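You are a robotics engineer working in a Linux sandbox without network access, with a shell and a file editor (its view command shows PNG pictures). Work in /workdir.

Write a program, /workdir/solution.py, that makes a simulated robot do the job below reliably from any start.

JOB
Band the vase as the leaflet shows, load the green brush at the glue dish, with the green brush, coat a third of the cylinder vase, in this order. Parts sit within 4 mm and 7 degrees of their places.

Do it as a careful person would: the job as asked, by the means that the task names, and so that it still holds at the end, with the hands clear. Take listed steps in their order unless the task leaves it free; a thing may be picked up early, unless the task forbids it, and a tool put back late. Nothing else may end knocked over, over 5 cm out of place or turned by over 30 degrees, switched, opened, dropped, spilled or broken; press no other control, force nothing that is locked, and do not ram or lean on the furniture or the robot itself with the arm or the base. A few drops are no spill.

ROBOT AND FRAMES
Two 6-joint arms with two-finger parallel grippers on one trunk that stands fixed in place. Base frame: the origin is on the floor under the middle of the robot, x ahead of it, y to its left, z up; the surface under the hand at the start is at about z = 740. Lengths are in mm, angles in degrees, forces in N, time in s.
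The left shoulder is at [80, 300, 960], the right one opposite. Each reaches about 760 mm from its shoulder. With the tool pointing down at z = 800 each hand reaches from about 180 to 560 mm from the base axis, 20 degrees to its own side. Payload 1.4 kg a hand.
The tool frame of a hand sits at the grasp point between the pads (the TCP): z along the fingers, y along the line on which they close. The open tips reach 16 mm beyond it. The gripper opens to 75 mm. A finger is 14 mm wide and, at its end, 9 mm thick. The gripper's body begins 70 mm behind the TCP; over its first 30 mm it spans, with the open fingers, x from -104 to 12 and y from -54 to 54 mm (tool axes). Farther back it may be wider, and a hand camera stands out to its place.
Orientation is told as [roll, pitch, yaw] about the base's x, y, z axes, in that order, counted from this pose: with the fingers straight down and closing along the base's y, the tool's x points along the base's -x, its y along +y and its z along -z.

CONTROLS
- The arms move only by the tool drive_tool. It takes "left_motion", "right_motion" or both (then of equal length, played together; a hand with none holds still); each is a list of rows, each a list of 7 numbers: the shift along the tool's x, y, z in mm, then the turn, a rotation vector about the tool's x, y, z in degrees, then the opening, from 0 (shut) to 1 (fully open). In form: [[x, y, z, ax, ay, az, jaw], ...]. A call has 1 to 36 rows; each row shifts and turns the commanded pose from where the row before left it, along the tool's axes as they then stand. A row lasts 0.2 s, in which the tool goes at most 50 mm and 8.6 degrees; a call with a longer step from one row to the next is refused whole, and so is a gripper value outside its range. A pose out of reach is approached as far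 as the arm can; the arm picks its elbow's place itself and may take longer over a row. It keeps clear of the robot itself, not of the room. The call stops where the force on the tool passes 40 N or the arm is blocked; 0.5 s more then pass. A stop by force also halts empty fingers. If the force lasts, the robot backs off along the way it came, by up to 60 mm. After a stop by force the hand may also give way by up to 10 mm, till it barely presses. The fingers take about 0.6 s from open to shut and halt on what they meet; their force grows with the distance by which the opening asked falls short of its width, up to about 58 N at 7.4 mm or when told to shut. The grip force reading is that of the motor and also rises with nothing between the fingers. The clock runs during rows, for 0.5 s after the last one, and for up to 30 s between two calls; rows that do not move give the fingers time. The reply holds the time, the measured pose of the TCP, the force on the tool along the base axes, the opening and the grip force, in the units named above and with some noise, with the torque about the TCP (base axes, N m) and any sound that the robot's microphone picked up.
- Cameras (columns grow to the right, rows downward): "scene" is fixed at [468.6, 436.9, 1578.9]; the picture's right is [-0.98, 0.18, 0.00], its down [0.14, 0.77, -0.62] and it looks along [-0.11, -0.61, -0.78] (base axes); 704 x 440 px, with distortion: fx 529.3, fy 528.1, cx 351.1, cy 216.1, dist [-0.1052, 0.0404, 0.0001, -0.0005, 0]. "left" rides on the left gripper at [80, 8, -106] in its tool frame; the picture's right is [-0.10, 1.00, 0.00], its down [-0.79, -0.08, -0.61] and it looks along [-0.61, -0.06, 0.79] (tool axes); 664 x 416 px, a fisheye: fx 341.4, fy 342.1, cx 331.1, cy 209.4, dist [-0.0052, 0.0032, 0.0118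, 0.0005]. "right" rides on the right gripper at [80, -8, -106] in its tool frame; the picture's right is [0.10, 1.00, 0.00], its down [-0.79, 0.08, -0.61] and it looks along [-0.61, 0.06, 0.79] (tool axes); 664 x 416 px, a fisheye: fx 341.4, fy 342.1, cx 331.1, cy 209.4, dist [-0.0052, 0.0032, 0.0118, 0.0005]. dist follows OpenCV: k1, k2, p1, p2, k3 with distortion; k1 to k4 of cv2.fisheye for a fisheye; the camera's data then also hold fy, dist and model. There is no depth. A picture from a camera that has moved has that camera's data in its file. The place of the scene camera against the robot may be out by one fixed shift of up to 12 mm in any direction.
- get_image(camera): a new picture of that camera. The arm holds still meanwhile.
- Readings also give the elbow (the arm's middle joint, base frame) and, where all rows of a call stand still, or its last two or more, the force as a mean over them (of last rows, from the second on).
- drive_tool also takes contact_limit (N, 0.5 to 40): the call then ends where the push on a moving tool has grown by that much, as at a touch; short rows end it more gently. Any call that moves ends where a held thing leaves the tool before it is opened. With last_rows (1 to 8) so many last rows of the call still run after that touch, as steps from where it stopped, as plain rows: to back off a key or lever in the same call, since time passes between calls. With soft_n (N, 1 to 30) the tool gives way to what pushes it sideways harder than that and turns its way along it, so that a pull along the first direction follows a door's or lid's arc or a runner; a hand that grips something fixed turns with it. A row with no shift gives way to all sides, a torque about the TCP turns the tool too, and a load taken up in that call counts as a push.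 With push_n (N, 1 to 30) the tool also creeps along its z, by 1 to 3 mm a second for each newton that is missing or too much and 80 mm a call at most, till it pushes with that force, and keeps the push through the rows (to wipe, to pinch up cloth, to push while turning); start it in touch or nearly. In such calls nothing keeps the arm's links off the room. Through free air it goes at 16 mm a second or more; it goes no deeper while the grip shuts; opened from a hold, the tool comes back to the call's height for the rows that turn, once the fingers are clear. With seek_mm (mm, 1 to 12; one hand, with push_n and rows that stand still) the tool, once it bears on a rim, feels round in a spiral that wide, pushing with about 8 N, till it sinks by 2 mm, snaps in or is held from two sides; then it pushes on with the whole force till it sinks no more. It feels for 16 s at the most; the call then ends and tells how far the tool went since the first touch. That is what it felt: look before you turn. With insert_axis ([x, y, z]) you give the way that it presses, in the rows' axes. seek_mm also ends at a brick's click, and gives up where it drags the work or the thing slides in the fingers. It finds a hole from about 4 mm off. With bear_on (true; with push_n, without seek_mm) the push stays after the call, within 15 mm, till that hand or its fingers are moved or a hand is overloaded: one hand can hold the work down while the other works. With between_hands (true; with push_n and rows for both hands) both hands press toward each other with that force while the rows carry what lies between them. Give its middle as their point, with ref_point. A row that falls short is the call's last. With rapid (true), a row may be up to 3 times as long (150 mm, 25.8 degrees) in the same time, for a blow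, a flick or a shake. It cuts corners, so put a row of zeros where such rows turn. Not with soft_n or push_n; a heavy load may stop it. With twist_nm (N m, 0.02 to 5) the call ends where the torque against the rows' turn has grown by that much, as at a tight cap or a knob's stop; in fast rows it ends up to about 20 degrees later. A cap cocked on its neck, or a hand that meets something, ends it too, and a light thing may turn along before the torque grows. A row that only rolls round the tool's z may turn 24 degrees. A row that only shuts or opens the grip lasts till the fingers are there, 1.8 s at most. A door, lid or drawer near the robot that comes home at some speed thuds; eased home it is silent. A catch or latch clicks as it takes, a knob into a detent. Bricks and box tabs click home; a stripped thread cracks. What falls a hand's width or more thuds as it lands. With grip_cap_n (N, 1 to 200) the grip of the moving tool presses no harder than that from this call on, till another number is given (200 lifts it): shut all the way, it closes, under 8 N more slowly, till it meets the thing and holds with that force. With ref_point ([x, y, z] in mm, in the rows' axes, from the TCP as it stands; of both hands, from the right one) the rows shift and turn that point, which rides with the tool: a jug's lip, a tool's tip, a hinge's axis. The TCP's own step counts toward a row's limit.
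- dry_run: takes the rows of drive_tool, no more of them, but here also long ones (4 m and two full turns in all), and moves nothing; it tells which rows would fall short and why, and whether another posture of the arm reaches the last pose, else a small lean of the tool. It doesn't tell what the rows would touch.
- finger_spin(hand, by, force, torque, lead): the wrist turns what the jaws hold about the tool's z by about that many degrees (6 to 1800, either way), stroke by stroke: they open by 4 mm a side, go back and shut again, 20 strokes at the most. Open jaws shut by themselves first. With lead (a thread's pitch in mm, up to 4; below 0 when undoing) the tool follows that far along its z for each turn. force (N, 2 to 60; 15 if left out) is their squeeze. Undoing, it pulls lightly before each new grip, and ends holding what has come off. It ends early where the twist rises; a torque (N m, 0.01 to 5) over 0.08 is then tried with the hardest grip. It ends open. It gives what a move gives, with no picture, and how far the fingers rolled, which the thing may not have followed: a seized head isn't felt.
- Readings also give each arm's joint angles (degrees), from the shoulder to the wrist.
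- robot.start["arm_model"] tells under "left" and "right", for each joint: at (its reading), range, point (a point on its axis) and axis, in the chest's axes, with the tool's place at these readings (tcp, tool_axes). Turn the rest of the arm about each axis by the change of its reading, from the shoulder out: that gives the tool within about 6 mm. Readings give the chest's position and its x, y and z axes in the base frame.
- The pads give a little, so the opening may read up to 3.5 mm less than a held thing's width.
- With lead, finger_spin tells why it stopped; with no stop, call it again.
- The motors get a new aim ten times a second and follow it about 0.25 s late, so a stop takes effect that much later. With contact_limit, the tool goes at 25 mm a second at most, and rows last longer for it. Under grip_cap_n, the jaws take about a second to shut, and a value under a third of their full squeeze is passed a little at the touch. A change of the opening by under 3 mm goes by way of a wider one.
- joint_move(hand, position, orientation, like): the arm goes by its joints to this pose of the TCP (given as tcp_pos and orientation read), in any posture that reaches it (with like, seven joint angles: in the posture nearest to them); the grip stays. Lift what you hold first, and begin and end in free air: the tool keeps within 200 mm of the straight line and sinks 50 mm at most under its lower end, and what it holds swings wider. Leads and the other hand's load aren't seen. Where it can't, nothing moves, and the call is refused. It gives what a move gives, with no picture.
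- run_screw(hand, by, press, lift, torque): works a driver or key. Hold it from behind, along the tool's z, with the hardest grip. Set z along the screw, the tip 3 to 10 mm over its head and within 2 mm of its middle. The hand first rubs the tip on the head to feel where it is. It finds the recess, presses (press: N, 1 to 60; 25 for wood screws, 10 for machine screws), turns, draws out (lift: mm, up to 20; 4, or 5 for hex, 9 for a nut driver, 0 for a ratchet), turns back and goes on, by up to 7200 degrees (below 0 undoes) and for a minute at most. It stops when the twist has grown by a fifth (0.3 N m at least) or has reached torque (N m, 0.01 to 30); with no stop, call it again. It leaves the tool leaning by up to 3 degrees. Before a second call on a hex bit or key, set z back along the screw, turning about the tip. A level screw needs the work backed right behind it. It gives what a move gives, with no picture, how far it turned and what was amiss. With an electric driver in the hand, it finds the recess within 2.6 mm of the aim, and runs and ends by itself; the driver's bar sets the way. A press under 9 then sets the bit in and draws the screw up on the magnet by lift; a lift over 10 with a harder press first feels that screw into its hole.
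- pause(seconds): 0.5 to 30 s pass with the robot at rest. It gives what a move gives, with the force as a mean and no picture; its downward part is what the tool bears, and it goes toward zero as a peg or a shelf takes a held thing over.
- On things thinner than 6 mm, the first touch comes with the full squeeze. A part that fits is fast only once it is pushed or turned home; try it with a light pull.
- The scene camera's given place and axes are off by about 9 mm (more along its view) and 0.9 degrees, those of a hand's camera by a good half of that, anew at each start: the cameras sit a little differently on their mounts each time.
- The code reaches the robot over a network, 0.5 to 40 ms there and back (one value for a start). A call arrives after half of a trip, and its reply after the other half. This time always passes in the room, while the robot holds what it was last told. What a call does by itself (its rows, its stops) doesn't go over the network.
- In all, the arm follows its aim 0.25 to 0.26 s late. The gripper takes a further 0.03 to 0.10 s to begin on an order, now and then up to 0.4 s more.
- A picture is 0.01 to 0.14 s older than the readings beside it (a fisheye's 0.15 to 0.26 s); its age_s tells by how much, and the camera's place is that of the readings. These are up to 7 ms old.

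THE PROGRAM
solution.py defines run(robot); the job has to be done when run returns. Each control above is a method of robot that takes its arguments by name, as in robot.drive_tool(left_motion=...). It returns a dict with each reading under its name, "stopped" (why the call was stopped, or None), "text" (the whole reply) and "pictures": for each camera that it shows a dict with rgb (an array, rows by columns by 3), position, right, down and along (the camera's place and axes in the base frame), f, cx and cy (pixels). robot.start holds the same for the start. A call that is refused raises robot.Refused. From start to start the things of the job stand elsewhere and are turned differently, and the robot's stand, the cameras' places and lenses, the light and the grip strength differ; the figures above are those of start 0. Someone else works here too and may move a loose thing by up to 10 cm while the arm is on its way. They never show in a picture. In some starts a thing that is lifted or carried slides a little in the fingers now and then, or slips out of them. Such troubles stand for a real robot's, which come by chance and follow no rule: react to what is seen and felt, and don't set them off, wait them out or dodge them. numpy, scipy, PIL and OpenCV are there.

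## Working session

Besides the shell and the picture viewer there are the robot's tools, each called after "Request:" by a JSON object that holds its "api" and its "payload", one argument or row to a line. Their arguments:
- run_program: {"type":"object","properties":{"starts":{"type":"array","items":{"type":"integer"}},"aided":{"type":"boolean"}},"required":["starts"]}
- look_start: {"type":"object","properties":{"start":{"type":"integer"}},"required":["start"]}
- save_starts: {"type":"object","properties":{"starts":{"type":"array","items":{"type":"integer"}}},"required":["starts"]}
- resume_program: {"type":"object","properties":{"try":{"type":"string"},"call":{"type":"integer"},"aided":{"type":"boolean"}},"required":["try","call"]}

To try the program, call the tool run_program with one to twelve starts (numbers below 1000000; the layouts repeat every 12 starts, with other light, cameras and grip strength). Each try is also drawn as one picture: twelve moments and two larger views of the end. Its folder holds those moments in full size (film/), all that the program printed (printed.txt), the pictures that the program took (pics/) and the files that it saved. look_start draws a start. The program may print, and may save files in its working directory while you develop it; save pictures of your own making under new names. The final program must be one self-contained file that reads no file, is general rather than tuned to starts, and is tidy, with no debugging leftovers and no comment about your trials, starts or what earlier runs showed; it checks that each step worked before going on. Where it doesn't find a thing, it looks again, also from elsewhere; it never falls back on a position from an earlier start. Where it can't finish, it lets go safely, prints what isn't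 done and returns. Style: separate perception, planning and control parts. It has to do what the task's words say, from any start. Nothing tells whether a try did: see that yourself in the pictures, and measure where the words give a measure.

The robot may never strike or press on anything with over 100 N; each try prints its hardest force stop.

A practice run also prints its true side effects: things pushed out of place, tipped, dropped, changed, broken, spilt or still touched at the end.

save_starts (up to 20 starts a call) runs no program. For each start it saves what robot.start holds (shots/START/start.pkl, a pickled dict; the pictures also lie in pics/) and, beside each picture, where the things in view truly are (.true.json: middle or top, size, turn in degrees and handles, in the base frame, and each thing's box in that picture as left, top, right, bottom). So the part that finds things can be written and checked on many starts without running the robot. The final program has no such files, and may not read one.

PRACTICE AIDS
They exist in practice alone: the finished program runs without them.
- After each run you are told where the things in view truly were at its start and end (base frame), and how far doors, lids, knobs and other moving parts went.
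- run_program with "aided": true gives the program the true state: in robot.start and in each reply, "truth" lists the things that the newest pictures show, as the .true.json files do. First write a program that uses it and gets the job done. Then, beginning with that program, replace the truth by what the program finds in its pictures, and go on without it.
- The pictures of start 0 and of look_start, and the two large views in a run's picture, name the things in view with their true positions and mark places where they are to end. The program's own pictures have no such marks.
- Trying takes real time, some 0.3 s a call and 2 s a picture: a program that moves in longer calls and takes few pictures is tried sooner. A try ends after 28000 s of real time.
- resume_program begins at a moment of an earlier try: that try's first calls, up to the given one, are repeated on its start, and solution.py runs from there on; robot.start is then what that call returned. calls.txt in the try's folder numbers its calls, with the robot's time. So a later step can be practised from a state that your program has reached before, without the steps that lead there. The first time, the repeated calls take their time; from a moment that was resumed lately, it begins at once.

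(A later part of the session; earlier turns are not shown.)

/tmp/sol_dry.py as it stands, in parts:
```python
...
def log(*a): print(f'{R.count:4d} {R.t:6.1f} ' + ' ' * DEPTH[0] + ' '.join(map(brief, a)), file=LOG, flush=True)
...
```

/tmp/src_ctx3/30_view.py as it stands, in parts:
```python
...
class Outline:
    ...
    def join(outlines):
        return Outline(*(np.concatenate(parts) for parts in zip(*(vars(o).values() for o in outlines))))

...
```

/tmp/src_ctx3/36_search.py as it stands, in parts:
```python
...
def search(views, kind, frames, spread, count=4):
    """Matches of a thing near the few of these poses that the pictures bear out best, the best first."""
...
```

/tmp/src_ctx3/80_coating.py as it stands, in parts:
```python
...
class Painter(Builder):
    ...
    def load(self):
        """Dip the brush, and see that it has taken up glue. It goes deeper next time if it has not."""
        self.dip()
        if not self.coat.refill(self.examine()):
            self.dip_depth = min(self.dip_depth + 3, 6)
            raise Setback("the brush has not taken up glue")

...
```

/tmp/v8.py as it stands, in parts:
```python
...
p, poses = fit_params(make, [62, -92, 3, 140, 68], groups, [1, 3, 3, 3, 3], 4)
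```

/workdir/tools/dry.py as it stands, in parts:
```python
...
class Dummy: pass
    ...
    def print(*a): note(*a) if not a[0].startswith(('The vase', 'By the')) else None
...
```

```bash
cd /workdir && grep -n -A16 "> dip" runs/036_start73/log.txt | grep -v "^[0-9]*- *[0-9]* *[0-9.]* *\. " | cut -c1-260 | head -70
```

```text
425: 156  337.9  > dip
426- 156  337.9   plan_dip = <8.8,-8.6,8.8 t47.0 y-44>
427- 158  346.6   go left <624.1,178.4,914.6 t33.4 y152> = None err [ 0.33  0.72 -8.93  1.23  0.98  0.06] q [-13.  53.  49.  46.  93.  12.] cpu1.4
428- 159  346.6   look left V60
429- 159  346.6   confirm (V60) glue dish None = True <715.1,138.6,740.3 t0.3 y20>
431- 159  346.6   in_hand (V60) brush <624.1,179.1,905.3 t31.9 y152> <-9.2,0.1,58.5 t89.4 y-180> (1.50 1.00 0.00 1.50 3.00 2.00) = <-9.2,0.0,58.5 t89.5 y-180>
432- 160  349.2   slide left (<623.5,179.2,904.3 t33.2 y153> <623.5,179.2,870.3 t33.2 y153>) 40 = None err [ 7.08 -2.45 -1.46  1.12 -1.26 -0.45] q [-13.  53.  57.  35.  94.  11.]
433- 162  352.9   slide left <623.5,179.2,915.3 t33.2 y153> 50 = None err [ 3.19 -2.89 -3.45  0.8  -0.25 -0.4 ] q [-13.  52.  48.  46.  94.  11.]
434- 163  352.9   look left V61
435- 163  352.9   confirm (V61) glue dish = False None
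436- 163  352.9  > examine
437- 164  358.4   go left <326.4,-28.7,931.5 t53.9 y128> = None err [-4.05  1.06 -3.56  0.86  1.07 -0.5 ] q [-55.   2. 129.  -5.  84.  -3.]
438- 165  358.4   look left V62 glas:[453.0, -74.0, 780.0]t0 cyli:[453.0, -73.0, 870.0]t0 gree:[350.0, -71.0, 899.0]t92
440- 165  358.4   in_hand (V62) brush <322.3,-27.6,927.9 t52.5 y128> <-9.2,0.0,58.5 t89.5 y-180> (1.50 1.00 0.00 1.50 3.00 2.00) = <-10.6,0.1,58.3 t89.6 y-180>
441- 167  362.0   look right V63
--
647: 252  563.3  > dip
648- 252  563.3   plan_dip = <9.1,-13.2,10.0 t37.0 y-55>
649- 254  571.2   go left <636.0,196.6,899.2 t37.3 y144> = None err [ 3.87  2.17 -4.15  1.73  0.09  0.25] q [ -9.  53.  53.  39. 102.  22.] cpu1.1
650- 255  571.2   look left V86
651- 255  571.2   confirm (V86) glue dish None = True <730.1,133.3,739.4 t0.6 y21>
653- 255  571.2   in_hand (V86) brush <640.1,199.0,894.7 t36.3 y143> <-12.0,0.0,56.4 t89.2 y-179> (1.50 1.00 0.00 1.50 3.00 2.00) = <-10.8,1.6,56.4 t89.6 y179>
654- 256  573.9   slide left (<637.0,194.4,885.4 t38.0 y142> <637.0,194.4,853.4 t38.0 y142>) 40 = None err [ 4.21  1.7   1.03  1.1  -0.71  0.51] q [ -9.  53.  62.  28. 103.  22.]
655- 258  577.7   slide left <637.0,194.4,896.4 t38.0 y142> 50 = None err [ 6.   -0.33  3.34  0.79 -0.75  0.05] q [ -9.  52.  54.  37. 103.  22.]
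656- 259  577.7   look left V87
657- 259  577.7   confirm (V87) glue dish = True <738.5,132.0,740.0 t0.6 y21>
658- 259  577.7  > examine
659- 260  583.3   go left <327.2,-31.7,932.9 t49.4 y128> = None err [-2.34  2.44 -3.33  0.62  0.38  0.14] q [-55.   4. 124.   2.  84.  -4.]
660- 261  583.3   look left V88 glas:[453.0, -74.0, 780.0]t0 cyli:[453.0, -74.0, 870.0]t0 gree:[353.0, -71.0, 899.0]t89
662- 261  583.3   in_hand (V88) brush <324.9,-29.3,929.5 t48.7 y128> <-10.8,1.6,56.4 t89.6 y179> (1.50 1.00 0.00 1.50 3.00 2.00) = <-11.6,0.0,56.4 t89.3 y-179>
663- 263  586.9   look right V89
--
670: 265  588.9  > dip
671- 265  588.9   plan_dip = <9.2,-13.1,10.0 t37.0 y-55>
672- 267  595.9   go left <645.1,193.4,896.7 t37.9 y143> = None err [ 4.41  1.32 -3.82  1.47 -0.14  0.42] q [-10.  55.  50.  39. 101.  21.]
673- 268  595.9   look left V90
674- 268  595.9   confirm (V90) glue dish None = True <739.3,131.3,739.5 t0.5 y21>
676- 268  595.9   in_hand (V90) brush <649.8,194.6,892.7 t37.2 y143> <-11.6,0.0,56.4 t89.3 y-179> (1.50 1.00 0.00 1.50 3.00 2.00) = <-11.7,1.3,56.4 t89.6 y179>
677- 269  598.4   slide left (<645.2,192.2,884.9 t38.0 y143> <645.2,192.2,854.9 t38.0 y143>) 40 = None err [ 3.73  1.46 -1.1   0.96 -0.47  0.29] q [ -9.  55.  58.  30. 102.  21.]
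678- 271  602.2   slide left <645.2,192.2,895.9 t38.0 y143> 50 = None err [ 6.36 -1.09  2.71  0.63 -0.99  0.1 ] q [-10.  54.  50.  38. 103.  21.]
679- 272  602.2   look left V91
680- 272  602.2   confirm (V91) glue dish = True <743.1,130.8,739.4 t0.7 y21>
681- 272  602.2  > examine
682- 273  605.8   go right <275.0,-320.0,985.0 t0.0 y180> = None err [ 0.21  1.1  -0.4   0.27 -0.15  0.08] q [ -3.   0. 105.  80.  92.  -7.]
683- 273  605.8   plan_showing = (<620.9,62.0,858.0 t12.0 y-12> [ 19.66  62.36  27.59  70.13  46.49 -61.56]) cpu4.0
684- 274  614.4   go left <464.8,93.9,894.8 t63.4 y164> = None err [ 0.57  0.85 -0.89  0.2   0.13  0.05] q [-35.  13. 134. -30.  68. -11.]
685- 275  614.4   look left V92 glas:[453.0, -74.0, 780.0]t0 cyli:[453.0, -74.0, 870.0]t0 gree:[516.0, 77.0, 879.0]t89
--
706: 279  622.1  > dip
707- 279  622.1   plan_dip = <11.7,-16.6,10.5 t32.0 y-55>
708- 281  627.8   go left <646.7,194.5,885.5 t41.9 y142> = None err [ 5.07 -1.16 -0.13  1.08 -0.52  0.11] q [ -9.  50.  61.  27. 103.  21.]
709- 282  627.8   look left V94
710- 282  627.8   confirm (V94) glue dish None = True <743.0,131.4,739.0 t0.5 y21>
712- 282  627.8   in_hand (V94) brush <651.7,193.3,885.4 t41.8 y141> <-12.3,-0.4,56.2 t89.0 y-179> (1.50 1.00 0.00 1.50 3.00 2.00) = <-12.0,-0.3,56.3 t89.0 y-180>
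713- 283  630.5   slide left (<646.9,196.2,873.7 t42.6 y142> <646.9,196.2,843.7 t42.6 y142>) 40 = None err [ 3.04 -1.81 -0.54  1.15 -0.49  0.03] q [ -9.  52.  68.  18. 104.  22.]
714- 285  634.2   slide left <646.9,196.2,884.7 t42.6 y142> 50 = None err [ 5.85 -2.72  4.25  0.61 -0.98  0.04] q [ -9.  50.  62.  26. 105.  21.]
715- 286  634.2   look left V95
716- 286  634.2   confirm (V95) glue dish = True <744.2,131.0,739.6 t0.3 y21>
717- 286  634.2  > examine
718- 287  639.0   go right <275.0,-320.0,985.0 t0.0 y180> = None err [-4.7   0.81 -1.44  0.17  1.11  0.25] q [ -3.   0. 106.  81.  92.  -7.]
719- 287  639.0   plan_showing = (<425.5,-138.6,858.0 t12.0 y-48> [ 22.79 -17.89 133.92  29.22  76.34 -21.79]) cpu3.0
720- 288  647.6   go left <318.9,-20.1,895.0 t63.0 y125> = None err [-2.02  1.36  0.04 -0.13  0.58 -0.18] q [-56.   3. 146. -34.  82.  -3.]
721- 289  647.6   look left V96 glas:[453.0, -74.0, 780.0]t0 cyli:[453.0, -74.0, 870.0]t0 gree:[348.0, -64.0, 879.0]t89
--
929: 359  802.0  > dip
930- 359  802.0   plan_dip = <9.2,-13.1,10.0 t37.0 y-55>
931- 361  810.0   go left <648.5,194.4,896.7 t37.0 y137> = None err [ 2.18  0.94 -7.84  1.34  0.86  0.3 ] q [-10.  56.  48.  41. 100.  26.] cpu1.1
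932- 362  810.0   look left V112
933- 362  810.0   confirm (V112) glue dish None = True <743.8,130.1,739.3 t0.4 y21>
945- 362  810.0   in_hand (V112) brush <650.7,195.4,888.7 t35.6 y137> <-14.5,-0.1,58.3 t87.8 y-180> (1.50 1.00 0.00 1.50 3.00 2.00) = <-13.0,0.7,58.4 t87.8 y180>
```

```bash
cd /workdir && cat > tools/dips.py <<'E'
import re,glob,sys,numpy as np
np.set_printoptions(precision=1,suppress=True,linewidth=200)
for f in sorted(glob.glob(f'/workdir/runs/{sys.argv[1]}_*/log.txt')):
    L=[l for l in open(f) if not re.match(r' *\d+ +[\d.]+ +\. ',l)]
    for i,l in enumerate(L):
        if '> dip' in l:
            B=[]
            for x in L[i+1:i+24]:
                if '> ' in x[:18] and x.split()[2]=='>': break
                B.append(x)
            t=''.join(B)
            d=re.findall(r'glue dish (?:None )?= (\w+) <?([-\d.]+)?,?([-\d.]+)?',t); e=re.findall(r'slide left \((.*)\).*err \[(.*?)\] q (\[.*\])',t); p=re.search(r'plan_dip = (.*)',t)
            g=re.findall(r'go left <(.*?) .*err \[(.*?)\]',t)
            tints=re.findall(r'refill.* ([-\d.]+) = (\w+)',''.join(L[i:i+60]))[:1]
            if len(d)>1 and e:
                mv=np.array(d[1][1:],float)-np.array(d[0][1:],float) if d[1][0]=='True' else 'lost'
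                zs=[float(z) for z in re.findall(r',([-\d.]+) t',e[0][0])]
                print(f[-10:-8],l.split()[0].rjust(4),p.group(1)[:30].ljust(30),'depth',round(zs[0]-zs[-1]-34,1),'err',np.array(e[0][1].split(),float),e[0][2],'moved',mv,tints)
E
python tools/dips.py 036
```

```text
73  156 <8.8,-8.6,8.8 t47.0 y-44>      depth 0.0 err [ 7.1 -2.5 -1.5  1.1 -1.3 -0.5] [-13.  53.  57.  35.  94.  11.] moved lost [('0.05', 'True')]
73  252 <9.1,-13.2,10.0 t37.0 y-55>    depth -2.0 err [ 4.2  1.7  1.   1.1 -0.7  0.5] [ -9.  53.  62.  28. 103.  22.] moved [ 8.4 -1.3] []
73  265 <9.2,-13.1,10.0 t37.0 y-55>    depth -4.0 err [ 3.7  1.5 -1.1  1.  -0.5  0.3] [ -9.  55.  58.  30. 102.  21.] moved [ 3.8 -0.5] [('0.03', 'True')]
73  279 <11.7,-16.6,10.5 t32.0 y-55>   depth -4.0 err [ 3.  -1.8 -0.5  1.1 -0.5  0. ] [ -9.  52.  68.  18. 104.  22.] moved [ 1.2 -0.4] [('0.03', 'True')]
73  359 <9.2,-13.1,10.0 t37.0 y-55>    depth -4.0 err [ 6.3  0.  -3.4  0.9 -0.7  0.5] [-11.  56.  57.  30. 100.  26.] moved [ 9.7 -1.4] [('0.04', 'True')]
73  372 <11.5,-16.7,10.5 t32.0 y-56>   depth -4.0 err [ 6.6 -0.7 -2.4  0.9 -0.8  0.2] [-10.  56.  62.  21. 102.  25.] moved [ 5.  -0.5] [('0.04', 'True')]
74  156 <3.9,-16.9,8.8 t47.0 y-77> cpu depth 0.0 err [0.6 0.3 1.3 0.3 0.1 0.1] [ -5.  -4. 137.  11.  90.  -6.] moved [ 1.7 -0.5] [('-0.10', 'True')]
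74  227 <3.6,-16.3,9.4 t42.0 y-78> cpu depth 0.0 err [ 2.3 -0.4  4.2 -0.3 -1.1 -0.1] [-12.  -4. 143.   3.  82.  11.] moved [ 7. -1.] [('-0.09', 'True')]
74  351 <3.7,-16.9,8.8 t47.0 y-78> cpu depth -2.0 err [-1.3 -0.2  0.8  0.2 -0.  -0.1] [ -3.  -5. 138.  10.  93.  -6.] moved [0. 0.] [('-0.09', 'True')]
74  423 <6.6,-16.0,8.8 t47.0 y-68> cpu depth -2.0 err [ 2.6 -0.8  4.  -0.2 -1.   0.2] [ -3.  -5. 141.   5.  92. -47.] moved [ 7.  -0.3] [('-0.12', 'True')]
74  435 <-3.8,-30.1,10.5 t32.0 y-97> c depth -4.0 err [ 0.7 -1.   2.6 -0.3 -0.5 -0. ] [ 19.   7. 144.  -9. 127.  -6.] moved [ 4.8 -0.8] [('-0.12', 'True')]
75  144 <11.2,-12.3,9.4 t42.0 y-48>    depth 0.0 err [ 0.5 -2.2  2.7 -0.1 -0.2 -0.1] [-11.  44.  75.  30. 113.  34.] moved [ 1.7 -2.3] [('-0.01', 'True')]
75  218 <11.2,-12.4,9.4 t42.0 y-48>    depth 0.0 err [ 3.1 -1.2  3.4 -0.3 -0.7  0.1] [-13.  46.  71.  34. 108.  39.] moved [ 3.6 -1.9] [('-0.01', 'True')]
76  197 <-12.0,16.3,10.5 t32.0 y126>   depth 0.0 err [ 1.5 -0.5  1.8  0.2 -0.3 -0.1] [ -6.  57.  59.  44. 134.  58.] moved [ 0.4 -1.9] [('0.04', 'True')]
76  272 <-6.9,4.7,7.4 t57.0 y146>      depth 0.0 err [ 0.9 -0.7  4.6 -0.2 -0.6 -0.2] [-22.  49.  57.  51.  98.  68.] moved [ 1.9 -0.7] [('0.04', 'True')]
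76  357 <-12.1,16.3,10.5 t32.0 y126>   depth 0.0 err [ 0.1  0.3 -0.4 -0.2 -0.  -0.5] [ -6.  67.  39.  57. 134.  48.] moved [ 0.7 -2.9] [('0.02', 'True')]
76  415 <-6.8,-4.9,7.4 t57.0 y-144>    depth -2.0 err [ 1.1  0.8  4.4 -0.1 -0.4 -0. ] [-30.  48.  61.  47.  77. -92.] moved [ 2.6 -1.7] [('0.04', 'True')]
76  427 <-11.3,4.9,8.8 t47.0 y157>     depth -4.0 err [ 0.6 -0.3  1.9 -0.2 -0.2 -0.1] [-12.  50.  66.  39. 116. -24.] moved [1.8 0.3] [('0.04', 'True')]
78  171 <11.6,-11.1,10.0 t37.0 y-44>   depth 0.0 err [ 0.3 -1.4  1.8  0.1 -0.4 -0.7] [  6.  61.  52.  36. 130.  28.] moved [ 1.1 -2.3] []
78  183 <10.1,7.1,8.8 t47.0 y35>       depth 0.0 err [ 2.7 -0.7  5.1  0.2 -0.7  0.2] [-21.  55.  54.  40.  67. -77.] moved [ 7.  -2.6] []
78  196 <13.1,-9.3,10.0 t37.0 y-35>    depth -2.0 err [ 2.  -2.7  3.4 -0.4 -0.4 -0.3] [  4.  60.  54.  34. 126.   3.] moved [ 4.9 -2.1] []
78  267 <13.0,-9.3,10.0 t37.0 y-35>    depth -4.0 err [-0.  -2.4  0.4 -0.4 -0.1 -0.4] [ -1.  54.  60.  29. 116.  31.] moved [ 0.3 -0.6] [('0.08', 'True')]
78  338 <13.6,-20.4,10.9 t27.0 y-56>   depth -4.0 err [ 0.1  2.1  1.2  0.2 -0.   0.2] [  6.  61.  56.  30. 134.  78.] moved [0.2 0.5] [('0.08', 'True')]
78  407 <12.4,-8.9,10.5 t32.0 y-36>    depth -4.0 err [-1.1  1.8 -1.4  0.5 -0.1 -0. ] [ -3.  54.  58.  36. 107.  39.] moved [0.  0.2] [('0.04', 'True')]
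78  480 <9.0,-13.3,10.0 t37.0 y-56>    depth -4.0 err [ 2.1  0.5  0.4  0.2 -0.   0. ] [  2.  54.  60.  34. 124.  98.] moved [0.  0.3] [('0.08', 'True')]
79  154 <12.6,-15.9,10.5 t32.0 y-51> c depth 0.0 err [-1.   0.9 -0.6  0.   0.2  0.1] [ -9.  24. 124. -15.  89.  -2.] moved [-0.7 -1.2] [('0.07', 'True')]
79  166 <12.6,-15.9,10.5 t32.0 y-52> c depth 0.0 err [-1.8  1.3  0.2  0.1  0.4  0.1] [ -9.  24. 123. -12.  89.  -4.] moved [0.5 0.1] [('0.07', 'True')]
79  240 <9.8,-17.8,10.5 t32.0 y-61> cp depth 0.0 err [0.3 0.1 0.8 0.1 0.1 0.2] [ -2.  26. 119.  -8. 102.   1.] moved [ 1.  -0.2] [('0.08', 'True')]
79  314 <11.8,-21.5,10.9 t27.0 y-61> c depth 0.0 err [ 1.2 -0.5  1.8  0.1 -0.2  0.1] [ -5.  27. 123. -16.  98.  18.] moved [0.5 0.1] [('0.09', 'True')]
79  326 <10.0,-17.7,10.5 t32.0 y-61> c depth 0.0 err [ 1.1 -0.2  1.5  0.2 -0.6  0.1] [ -6.  27. 116.  -5.  96.  17.] moved [ 2.5 -0.1] [('0.09', 'True')]
79  351 <12.4,-16.0,10.5 t32.0 y-52> c depth 0.0 err [ 0.8 -1.7  1.4 -0.4 -0.  -0.4] [-10.  27. 116.  -4.  88.   5.] moved [ 2.1 -0.2] [('0.09', 'True')]
80  241 <-1.7,-28.7,11.3 t22.0 y-93>   depth 0.0 err [ 0.1 -1.7 -1.9  0.1  0.1 -0.3] [-14.  52.  87. -15.  91.  -1.] moved [ 2.3 -1.8] [('0.08', 'True')]
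80  335 <-1.5,-28.7,11.3 t22.0 y-93>   depth 0.0 err [ 2.1 -1.5  4.4 -0.  -0.8 -0.5] [-17.  51.  88. -15.  86.  12.] moved [-0.6  0.7] [('0.08', 'True')]
80  415 <-9.2,-37.6,11.3 t22.0 y-104>  depth 0.0 err [ 1.4 -0.8  1.4 -0.4 -0.6  0.7] [-15.  52.  87. -15.  91.  37.] moved [-1.1  0.4] [('0.09', 'True')]
80  451 <-8.3,-37.8,11.3 t22.0 y-102>  depth 0.0 err [ 1.9  0.2  0.7 -0.3 -0.5  0.2] [-17.  52.  87. -14.  85.  43.] moved [-2.8  2.7] [('-0.03', 'False')]
80  463 <-8.2,-37.9,11.3 t22.0 y-102>  depth -2.0 err [ 1.1 -0.8 -0.3 -0.3 -0.1  0.1] [-16.  51.  87. -12.  86.  42.] moved [ 0.1 -0.4] [('-0.03', 'False')]
80  478 <-8.0,-37.9,11.3 t22.0 y-102>  depth 1.0 err [ 0.5 -2.2  1.9 -0.  -0.5 -0. ] [-16.  51.  88. -14.  87.  42.] moved [0.3 0.2] [('-0.03', 'False')]
81  138 <-9.1,-27.3,11.3 t22.0 y-108>  depth 0.0 err [ 1.6  1.3  2.  -0.4 -0.1  0.1] [-15.  47.  99. -20.  82.  19.] moved [-1.1 -1. ] [('0.03', 'True')]
81  219 <-11.4,-31.8,11.3 t22.0 y-110> depth 0.0 err [ 1.4 -0.5  2.5 -0.2 -0.5 -0. ] [-16.  48.  98. -22.  80.  33.] moved [-1.4 -0.1] [('0.04', 'True')]
81  290 <-9.4,-27.2,11.3 t22.0 y-109>  depth 0.0 err [ 0.2  1.   2.4 -0.1 -0.2  0.2] [-17.  47.  97. -18.  76.  32.] moved [-0.7 -0.3] [('0.04', 'True')]
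82  224 <-11.1,12.5,9.4 t42.0 y132> cp depth 0.0 err [ 1.  -1.3  1.4 -0.1 -0.1  0.1] [ 11.  39.  84.  28. 113.  33.] moved [ 0.2 -1.1] [('0.08', 'True')]
82  299 <-11.1,12.5,9.4 t42.0 y132>    depth 0.0 err [ 2.7  0.2  0.2 -0.  -0.1  0.1] [ 10.  42.  78.  34. 110.  37.] moved [ 0.1 -0.2] [('0.10', 'True')]
82  311 <-11.1,12.5,9.4 t42.0 y132> cp depth 0.0 err [ 2.4 -0.5  0.8  0.1 -0.3 -0.2] [ 10.  40.  81.  31. 111.  37.] moved [0.2 0.5] [('0.10', 'True')]
82  388 <-11.1,12.4,9.4 t42.0 y132>    depth 0.0 err [ 3.5 -0.7  1.9 -0.1 -0.4  0.3] [  9.  42.  77.  34. 108.  37.] moved [ 2.9 -0.8] [('0.10', 'True')]
82  400 <-10.9,12.6,9.4 t42.0 y131>    depth -2.0 err [ 2.2  0.3  0.5  0.1 -0.4  0.2] [  8.  43.  76.  35. 107.  38.] moved [ 2.7 -0.4] [('0.10', 'True')]
```

```bash
cd /workdir && cat > tools/pen.py <<'E'
# pen.py RUN... : compact history of the pen grip: opening/pivot/roll/x at the pads
import sys,glob,pickle,math,re,numpy as np
for run in sys.argv[1:]:
  for folder in sorted(glob.glob(f'/workdir/runs/{run}*')):
    shots = pickle.load(open(folder + '/shots.pkl', 'rb'))[0]; out=[]; last=None; n0=None
    sb={int(l.split()[0]):l.split(':',1)[1].strip()[:28] for l in open(folder+'/log.txt') if 'Setback' in l}
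    for k, s in enumerate(shots):
        for n in sorted(sb):
            if n<s['n'] and out: out.append(f'[{n} {sb.pop(n)}]')
            elif n<s['n']: sb.pop(n)
        if s['held'].get('left', ('',))[0] != 'brush' or s['cam'] != 'left':
            continue
        H = s['held']['left'][1]
        roll = math.degrees(math.atan2(H[1, 1], abs(H[0, 1]))) * np.sign(H[0, 1]); piv = math.degrees(math.atan2(-H[0, 0], H[2, 0]))
        t=(8-H[2,3])/H[2,0]; x=H[0,3]+t*H[0,0]
        cur=np.array([s['postures']['left']['opening'],piv,roll,x,t])
        if last is None or np.any(np.abs(cur-last)>(0.35,2.5,8,2,3)): out.append(f"{s['n']}:{cur[0]:.1f}/p{piv:.0f}/r{roll:.0f}/x{x:.0f}/s{t:.0f}"); last=cur
    print('==',folder[-2:],' '.join(out),[f'{n} {v}' for n,v in sb.items()])
E
python tools/pen.py 036
```

```text
== 72  ['59 no hand can move the wide ba', '61 no hand can move the wide ba', '63 no hand can move the wide ba', '65 no hand can move the wide ba', '67 no hand can move the wide ba', '69 no hand can move the wide ba', '71 no hand can move the wide ba', '73 no hand can move the wide ba']
== 73 139:7.5/p10/r-0/x-3/s-54 [144 the bristles are not to be s] [148 the right arm stopped: stopp] 152:7.5/p10/r16/x-3/s-54 156:7.5/p10/r-1/x-1/s-51 169:7.5/p12/r-2/x-2/s-51 203:7.5/p12/r-2/x0/s-51 252:7.4/p16/r-3/x-2/s-50 255:7.4/p15/r-2/x1/s-50 [263 the bristles are not to be s] [277 the bristles are not to be s] 319:7.4/p16/r-19/x1/s-50 342:7.2/p16/r-10/x2/s-50 372:7.2/p17/r-8/x-0/s-50 379:7.2/p16/r-8/x3/s-50 385:7.2/p17/r-8/x0/s-50 394:7.2/p16/r-7/x3/s-50 450:7.2/p17/r-9/x-0/s-50 []
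== 74 150:7.4/p10/r-0/x-5/s-55 156:7.4/p9/r1/x-4/s-61 180:6.6/p11/r14/x-4/s-62 185:6.8/p12/r-16/x-4/s-62 227:7.0/p13/r-19/x-4/s-54 246:6.3/p12/r-29/x-3/s-54 256:5.7/p13/r-32/x-3/s-54 266:5.5/p16/r-46/x2/s-59 274:6.0/p16/r-46/x1/s-59 286:6.1/p21/r-43/x-1/s-60 292:6.2/p24/r-47/x-1/s-60 297:5.8/p19/r-48/x0/s-60 [297 the brush does not sit in th] 301:6.2/p19/r-48/x0/s-60 305:6.2/p20/r-77/x2/s-62 307:6.5/p21/r76/x1/s-62 [309 the left arm stopped: stoppe] 345:6.7/p10/r0/x-5/s-54 351:6.7/p7/r3/x-7/s-66 370:6.3/p6/r9/x-6/s-66 385:6.5/p10/r40/x-7/s-65 402:6.0/p10/r36/x-5/s-65 419:6.4/p9/r53/x-5/s-65 423:6.3/p7/r37/x-8/s-60 [433 the bristles are not to be s] 437:6.3/p10/r38/x-6/s-60 444:5.8/p10/r37/x-6/s-60 489:4.8/p10/r43/x-7/s-57 493:4.8/p10/r44/x-14/s-60 [507 the bristles are not to be s] 516:4.7/p10/r45/x-13/s-65 []
== 75 131:7.4/p10/r0/x-2/s-56 [135 the bristles are not to be s] 164:7.4/p10/r-3/x0/s-54 192:7.3/p13/r-4/x0/s-54 242:6.7/p14/r-27/x1/s-56 252:6.7/p15/r-9/x2/s-56 285:6.7/p15/r-7/x-0/s-55 []
== 76 191:7.4/p10/r-0/x-4/s-54 205:6.6/p10/r2/x-5/s-55 209:6.6/p10/r-16/x-3/s-57 217:6.6/p10/r-18/x-1/s-57 223:6.3/p11/r-33/x-0/s-57 272:6.1/p9/r-40/x0/s-61 297:6.3/p13/r-36/x0/s-63 308:6.3/p18/r-38/x1/s-63 313:6.3/p19/r-53/x2/s-63 [315 the left arm stopped: stoppe] 351:6.7/p10/r0/x-4/s-54 357:6.7/p10/r16/x-4/s-51 359:6.7/p10/r-14/x-1/s-51 363:6.7/p11/r14/x-2/s-51 365:7.1/p11/r14/x-2/s-51 369:7.1/p12/r31/x-4/s-52 376:6.7/p13/r35/x-4/s-52 391:6.5/p13/r53/x-4/s-52 411:6.3/p9/r52/x-4/s-52 415:6.3/p8/r51/x-7/s-54 [425 the bristles are not to be s] 436:5.1/p10/r52/x-8/s-54 440:5.1/p8/r52/x-12/s-55 452:5.0/p15/r48/x-13/s-53 472:5.3/p9/r61/x-13/s-55 [472 the left hand cannot reach t] 476:4.9/p10/r89/x-13/s-55 481:4.7/p10/r44/x-13/s-55 491:4.7/p15/r57/x-14/s-54 [491 the brush does not sit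 in th] [497 the bristles are not to be s] 502:4.7/p29/r57/x-18/s-50 [504 the bristles are not to be s] [509 the brush does not sit in th] [513 the brush does not sit in th] []
== 77  ['156 something holds the right ha']
== 78 165:7.1/p11/r-0/x-10/s-54 167:7.1/p7/r1/x-10/s-54 171:7.1/p7/r-42/x-9/s-49 173:7.1/p5/r5/x-9/s-50 177:7.1/p6/r20/x-11/s-49 [181 the bristles are not to be s] 185:6.8/p6/r35/x-14/s-50 189:6.8/p8/r35/x-13/s-49 [194 the bristles are not to be s] 202:6.6/p9/r37/x-11/s-49 [208 the bristles are not to be s] 261:7.5/p10/r-0/x-5/s-55 267:7.5/p11/r3/x-5/s-51 269:7.5/p11/r3/x-2/s-51 279:7.4/p11/r2/x-5/s-53 281:7.4/p11/r1/x-2/s-53 314:6.8/p11/r-4/x-2/s-53 [325 the left hand cannot reach t] 329:6.7/p12/r-24/x-1/s-53 338:6.7/p13/r-25/x-3/s-56 346:6.2/p12/r-25/x-3/s-56 350:6.2/p12/r-38/x-1/s-59 370:6.0/p12/r-41/x1/s-59 388:6.0/p15/r-40/x0/s-59 399:6.0/p19/r-42/x1/s-60 403:6.0/p23/r-41/x5/s-60 [405 the left hand cannot reach t] 410:5.7/p23/r-8/x7/s-60 421:5.5/p25/r-40/x8/s-63 433:6.4/p21/r-43/x8/s-62 444:6.2/p19/r-23/x9/s-62 450:6.2/p19/r-39/x10/s-62 455:6.2/p16/r-41/x11/s-62 465:6.2/p14/r-44/x8/s-61 480:6.2/p13/r-44/x6/s-66 487:5.6/p12/r-47/x8/s-66 493:5.6/p13/r-45/x6/s-66 496:5.6/p12/r-42/x9/s-66 501:6.4/p13/r-42/x9/s-66 506:5.5/p18/r-44/x9/s-68 511:3.6/p21/r-44/x9/s-68 [513 the left arm stopped: stoppe] [538 the right hand cannot reach ] []
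== 79 148:7.2/p10/r0/x-5/s-54 [164 the bristles are not to be s] 179:7.5/p11/r2/x-6/s-50 181:7.0/p11/r0/x-7/s-50 191:7.4/p12/r1/x-5/s-50 203:7.3/p9/r1/x-6/s-50 220:7.3/p12/r-2/x-2/s-50 240:7.3/p13/r11/x-6/s-51 252:7.3/p13/r-8/x-6/s-48 260:7.3/p12/r-8/x-4/s-48 265:7.3/p13/r-8/x-1/s-48 286:7.3/p16/r-8/x-0/s-48 314:7.3/p15/r-10/x-5/s-51 [324 the bristles are not to be s] 332:7.2/p14/r-9/x-2/s-51 371:7.3/p14/r8/x-4/s-52 377:7.3/p14/r-9/x-3/s-52 [434 something holds the right ha] []
== 80 235:6.9/p10/r-0/x-2/s-55 237:7.5/p9/r-1/x0/s-55 241:7.5/p13/r-0/x1/s-49 243:7.5/p11/r1/x3/s-49 253:7.5/p13/r1/x1/s-47 255:7.5/p10/r1/x2/s-47 260:7.5/p11/r17/x3/s-47 265:7.5/p16/r-31/x1/s-47 270:6.5/p17/r2/x2/s-47 274:6.5/p28/r19/x6/s-52 281:3.9/p29/r20/x6/s-52 285:3.9/p33/r-47/x13/s-55 287:3.8/p32/r-46/x16/s-55 292:3.4/p32/r-46/x16/s-55 [292 the brush has slipped out of] 329:7.2/p10/r1/x-5/s-52 331:7.2/p11/r-16/x-6/s-52 335:7.2/p11/r-15/x-1/s-58 354:6.5/p12/r-9/x-1/s-58 371:6.7/p12/r-24/x-0/s-58 377:6.2/p11/r-25/x-1/s-58 400:6.2/p14/r-31/x0/s-58 447:6.1/p17/r-37/x0/s-59 451:6.1/p17/r-40/x-3/s-59 [461 the bristles are not to be s] 465:6.1/p17/r-40/x-1/s-59 [476 the brush has not taken up g] 490:6.2/p17/r-42/x-2/s-64 [490 the brush has not taken up g] [524 something holds the right ha] [547 the brush is not where it wa] []
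== 81 132:7.2/p10/r0/x-6/s-55 138:7.2/p11/r-17/x-4/s-52 157:7.1/p11/r-6/x-4/s-54 168:6.2/p11/r-9/x-2/s-54 173:6.2/p12/r-27/x-2/s-54 239:6.3/p14/r-35/x-1/s-53 268:6.3/p15/r-35/x2/s-53 290:6.3/p13/r-33/x-1/s-53 327:6.3/p13/r-28/x-5/s-54 355:6.3/p13/r-37/x-5/s-54 366:6.3/p13/r-36/x-3/s-53 []
== 82 218:7.5/p10/r0/x-4/s-55 230:7.5/p10/r-0/x-1/s-52 236:7.5/p11/r-1/x-4/s-52 238:7.5/p11/r-1/x-2/s-52 249:7.5/p11/r-3/x0/s-52 289:7.0/p13/r-5/x-1/s-52 299:6.7/p14/r-2/x1/s-56 [309 the bristles are not to be s] 313:6.7/p13/r-4/x-2/s-56 324:6.7/p14/r-4/x-4/s-52 326:6.7/p14/r-5/x-1/s-52 388:6.7/p15/r-5/x-3/s-52 390:6.7/p15/r-6/x-0/s-52 400:6.7/p15/r-7/x-3/s-52 402:6.7/p15/r-7/x-0/s-52 412:6.7/p16/r-7/x-3/s-52 414:6.7/p15/r-7/x-1/s-52 424:6.7/p15/r-10/x2/s-52 435:6.7/p16/r-9/x-1/s-52 471:6.7/p16/r-8/x-3/s-52 473:6.7/p15/r-9/x-0/s-52 []
== 83 139:7.0/p10/r-0/x-3/s-54 141:7.0/p9/r-0/x0/s-54 [143 the bristles are not to be s] [150 the bristles are not to be s] 155:7.0/p10/r20/x0/s-55 [157 the bristles are not to be s] 162:7.0/p10/r5/x1/s-55 [185 the brush is not where it wa] 221:6.2/p10/r0/x-2/s-55 223:6.2/p9/r31/x-1/s-55 [225 the bristles are not to be s] [232 the bristles are not to be s] [239 the bristles are not to be s] 288:6.8/p10/r-0/x-3/s-54 [292 the bristles are not to be s] []
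```

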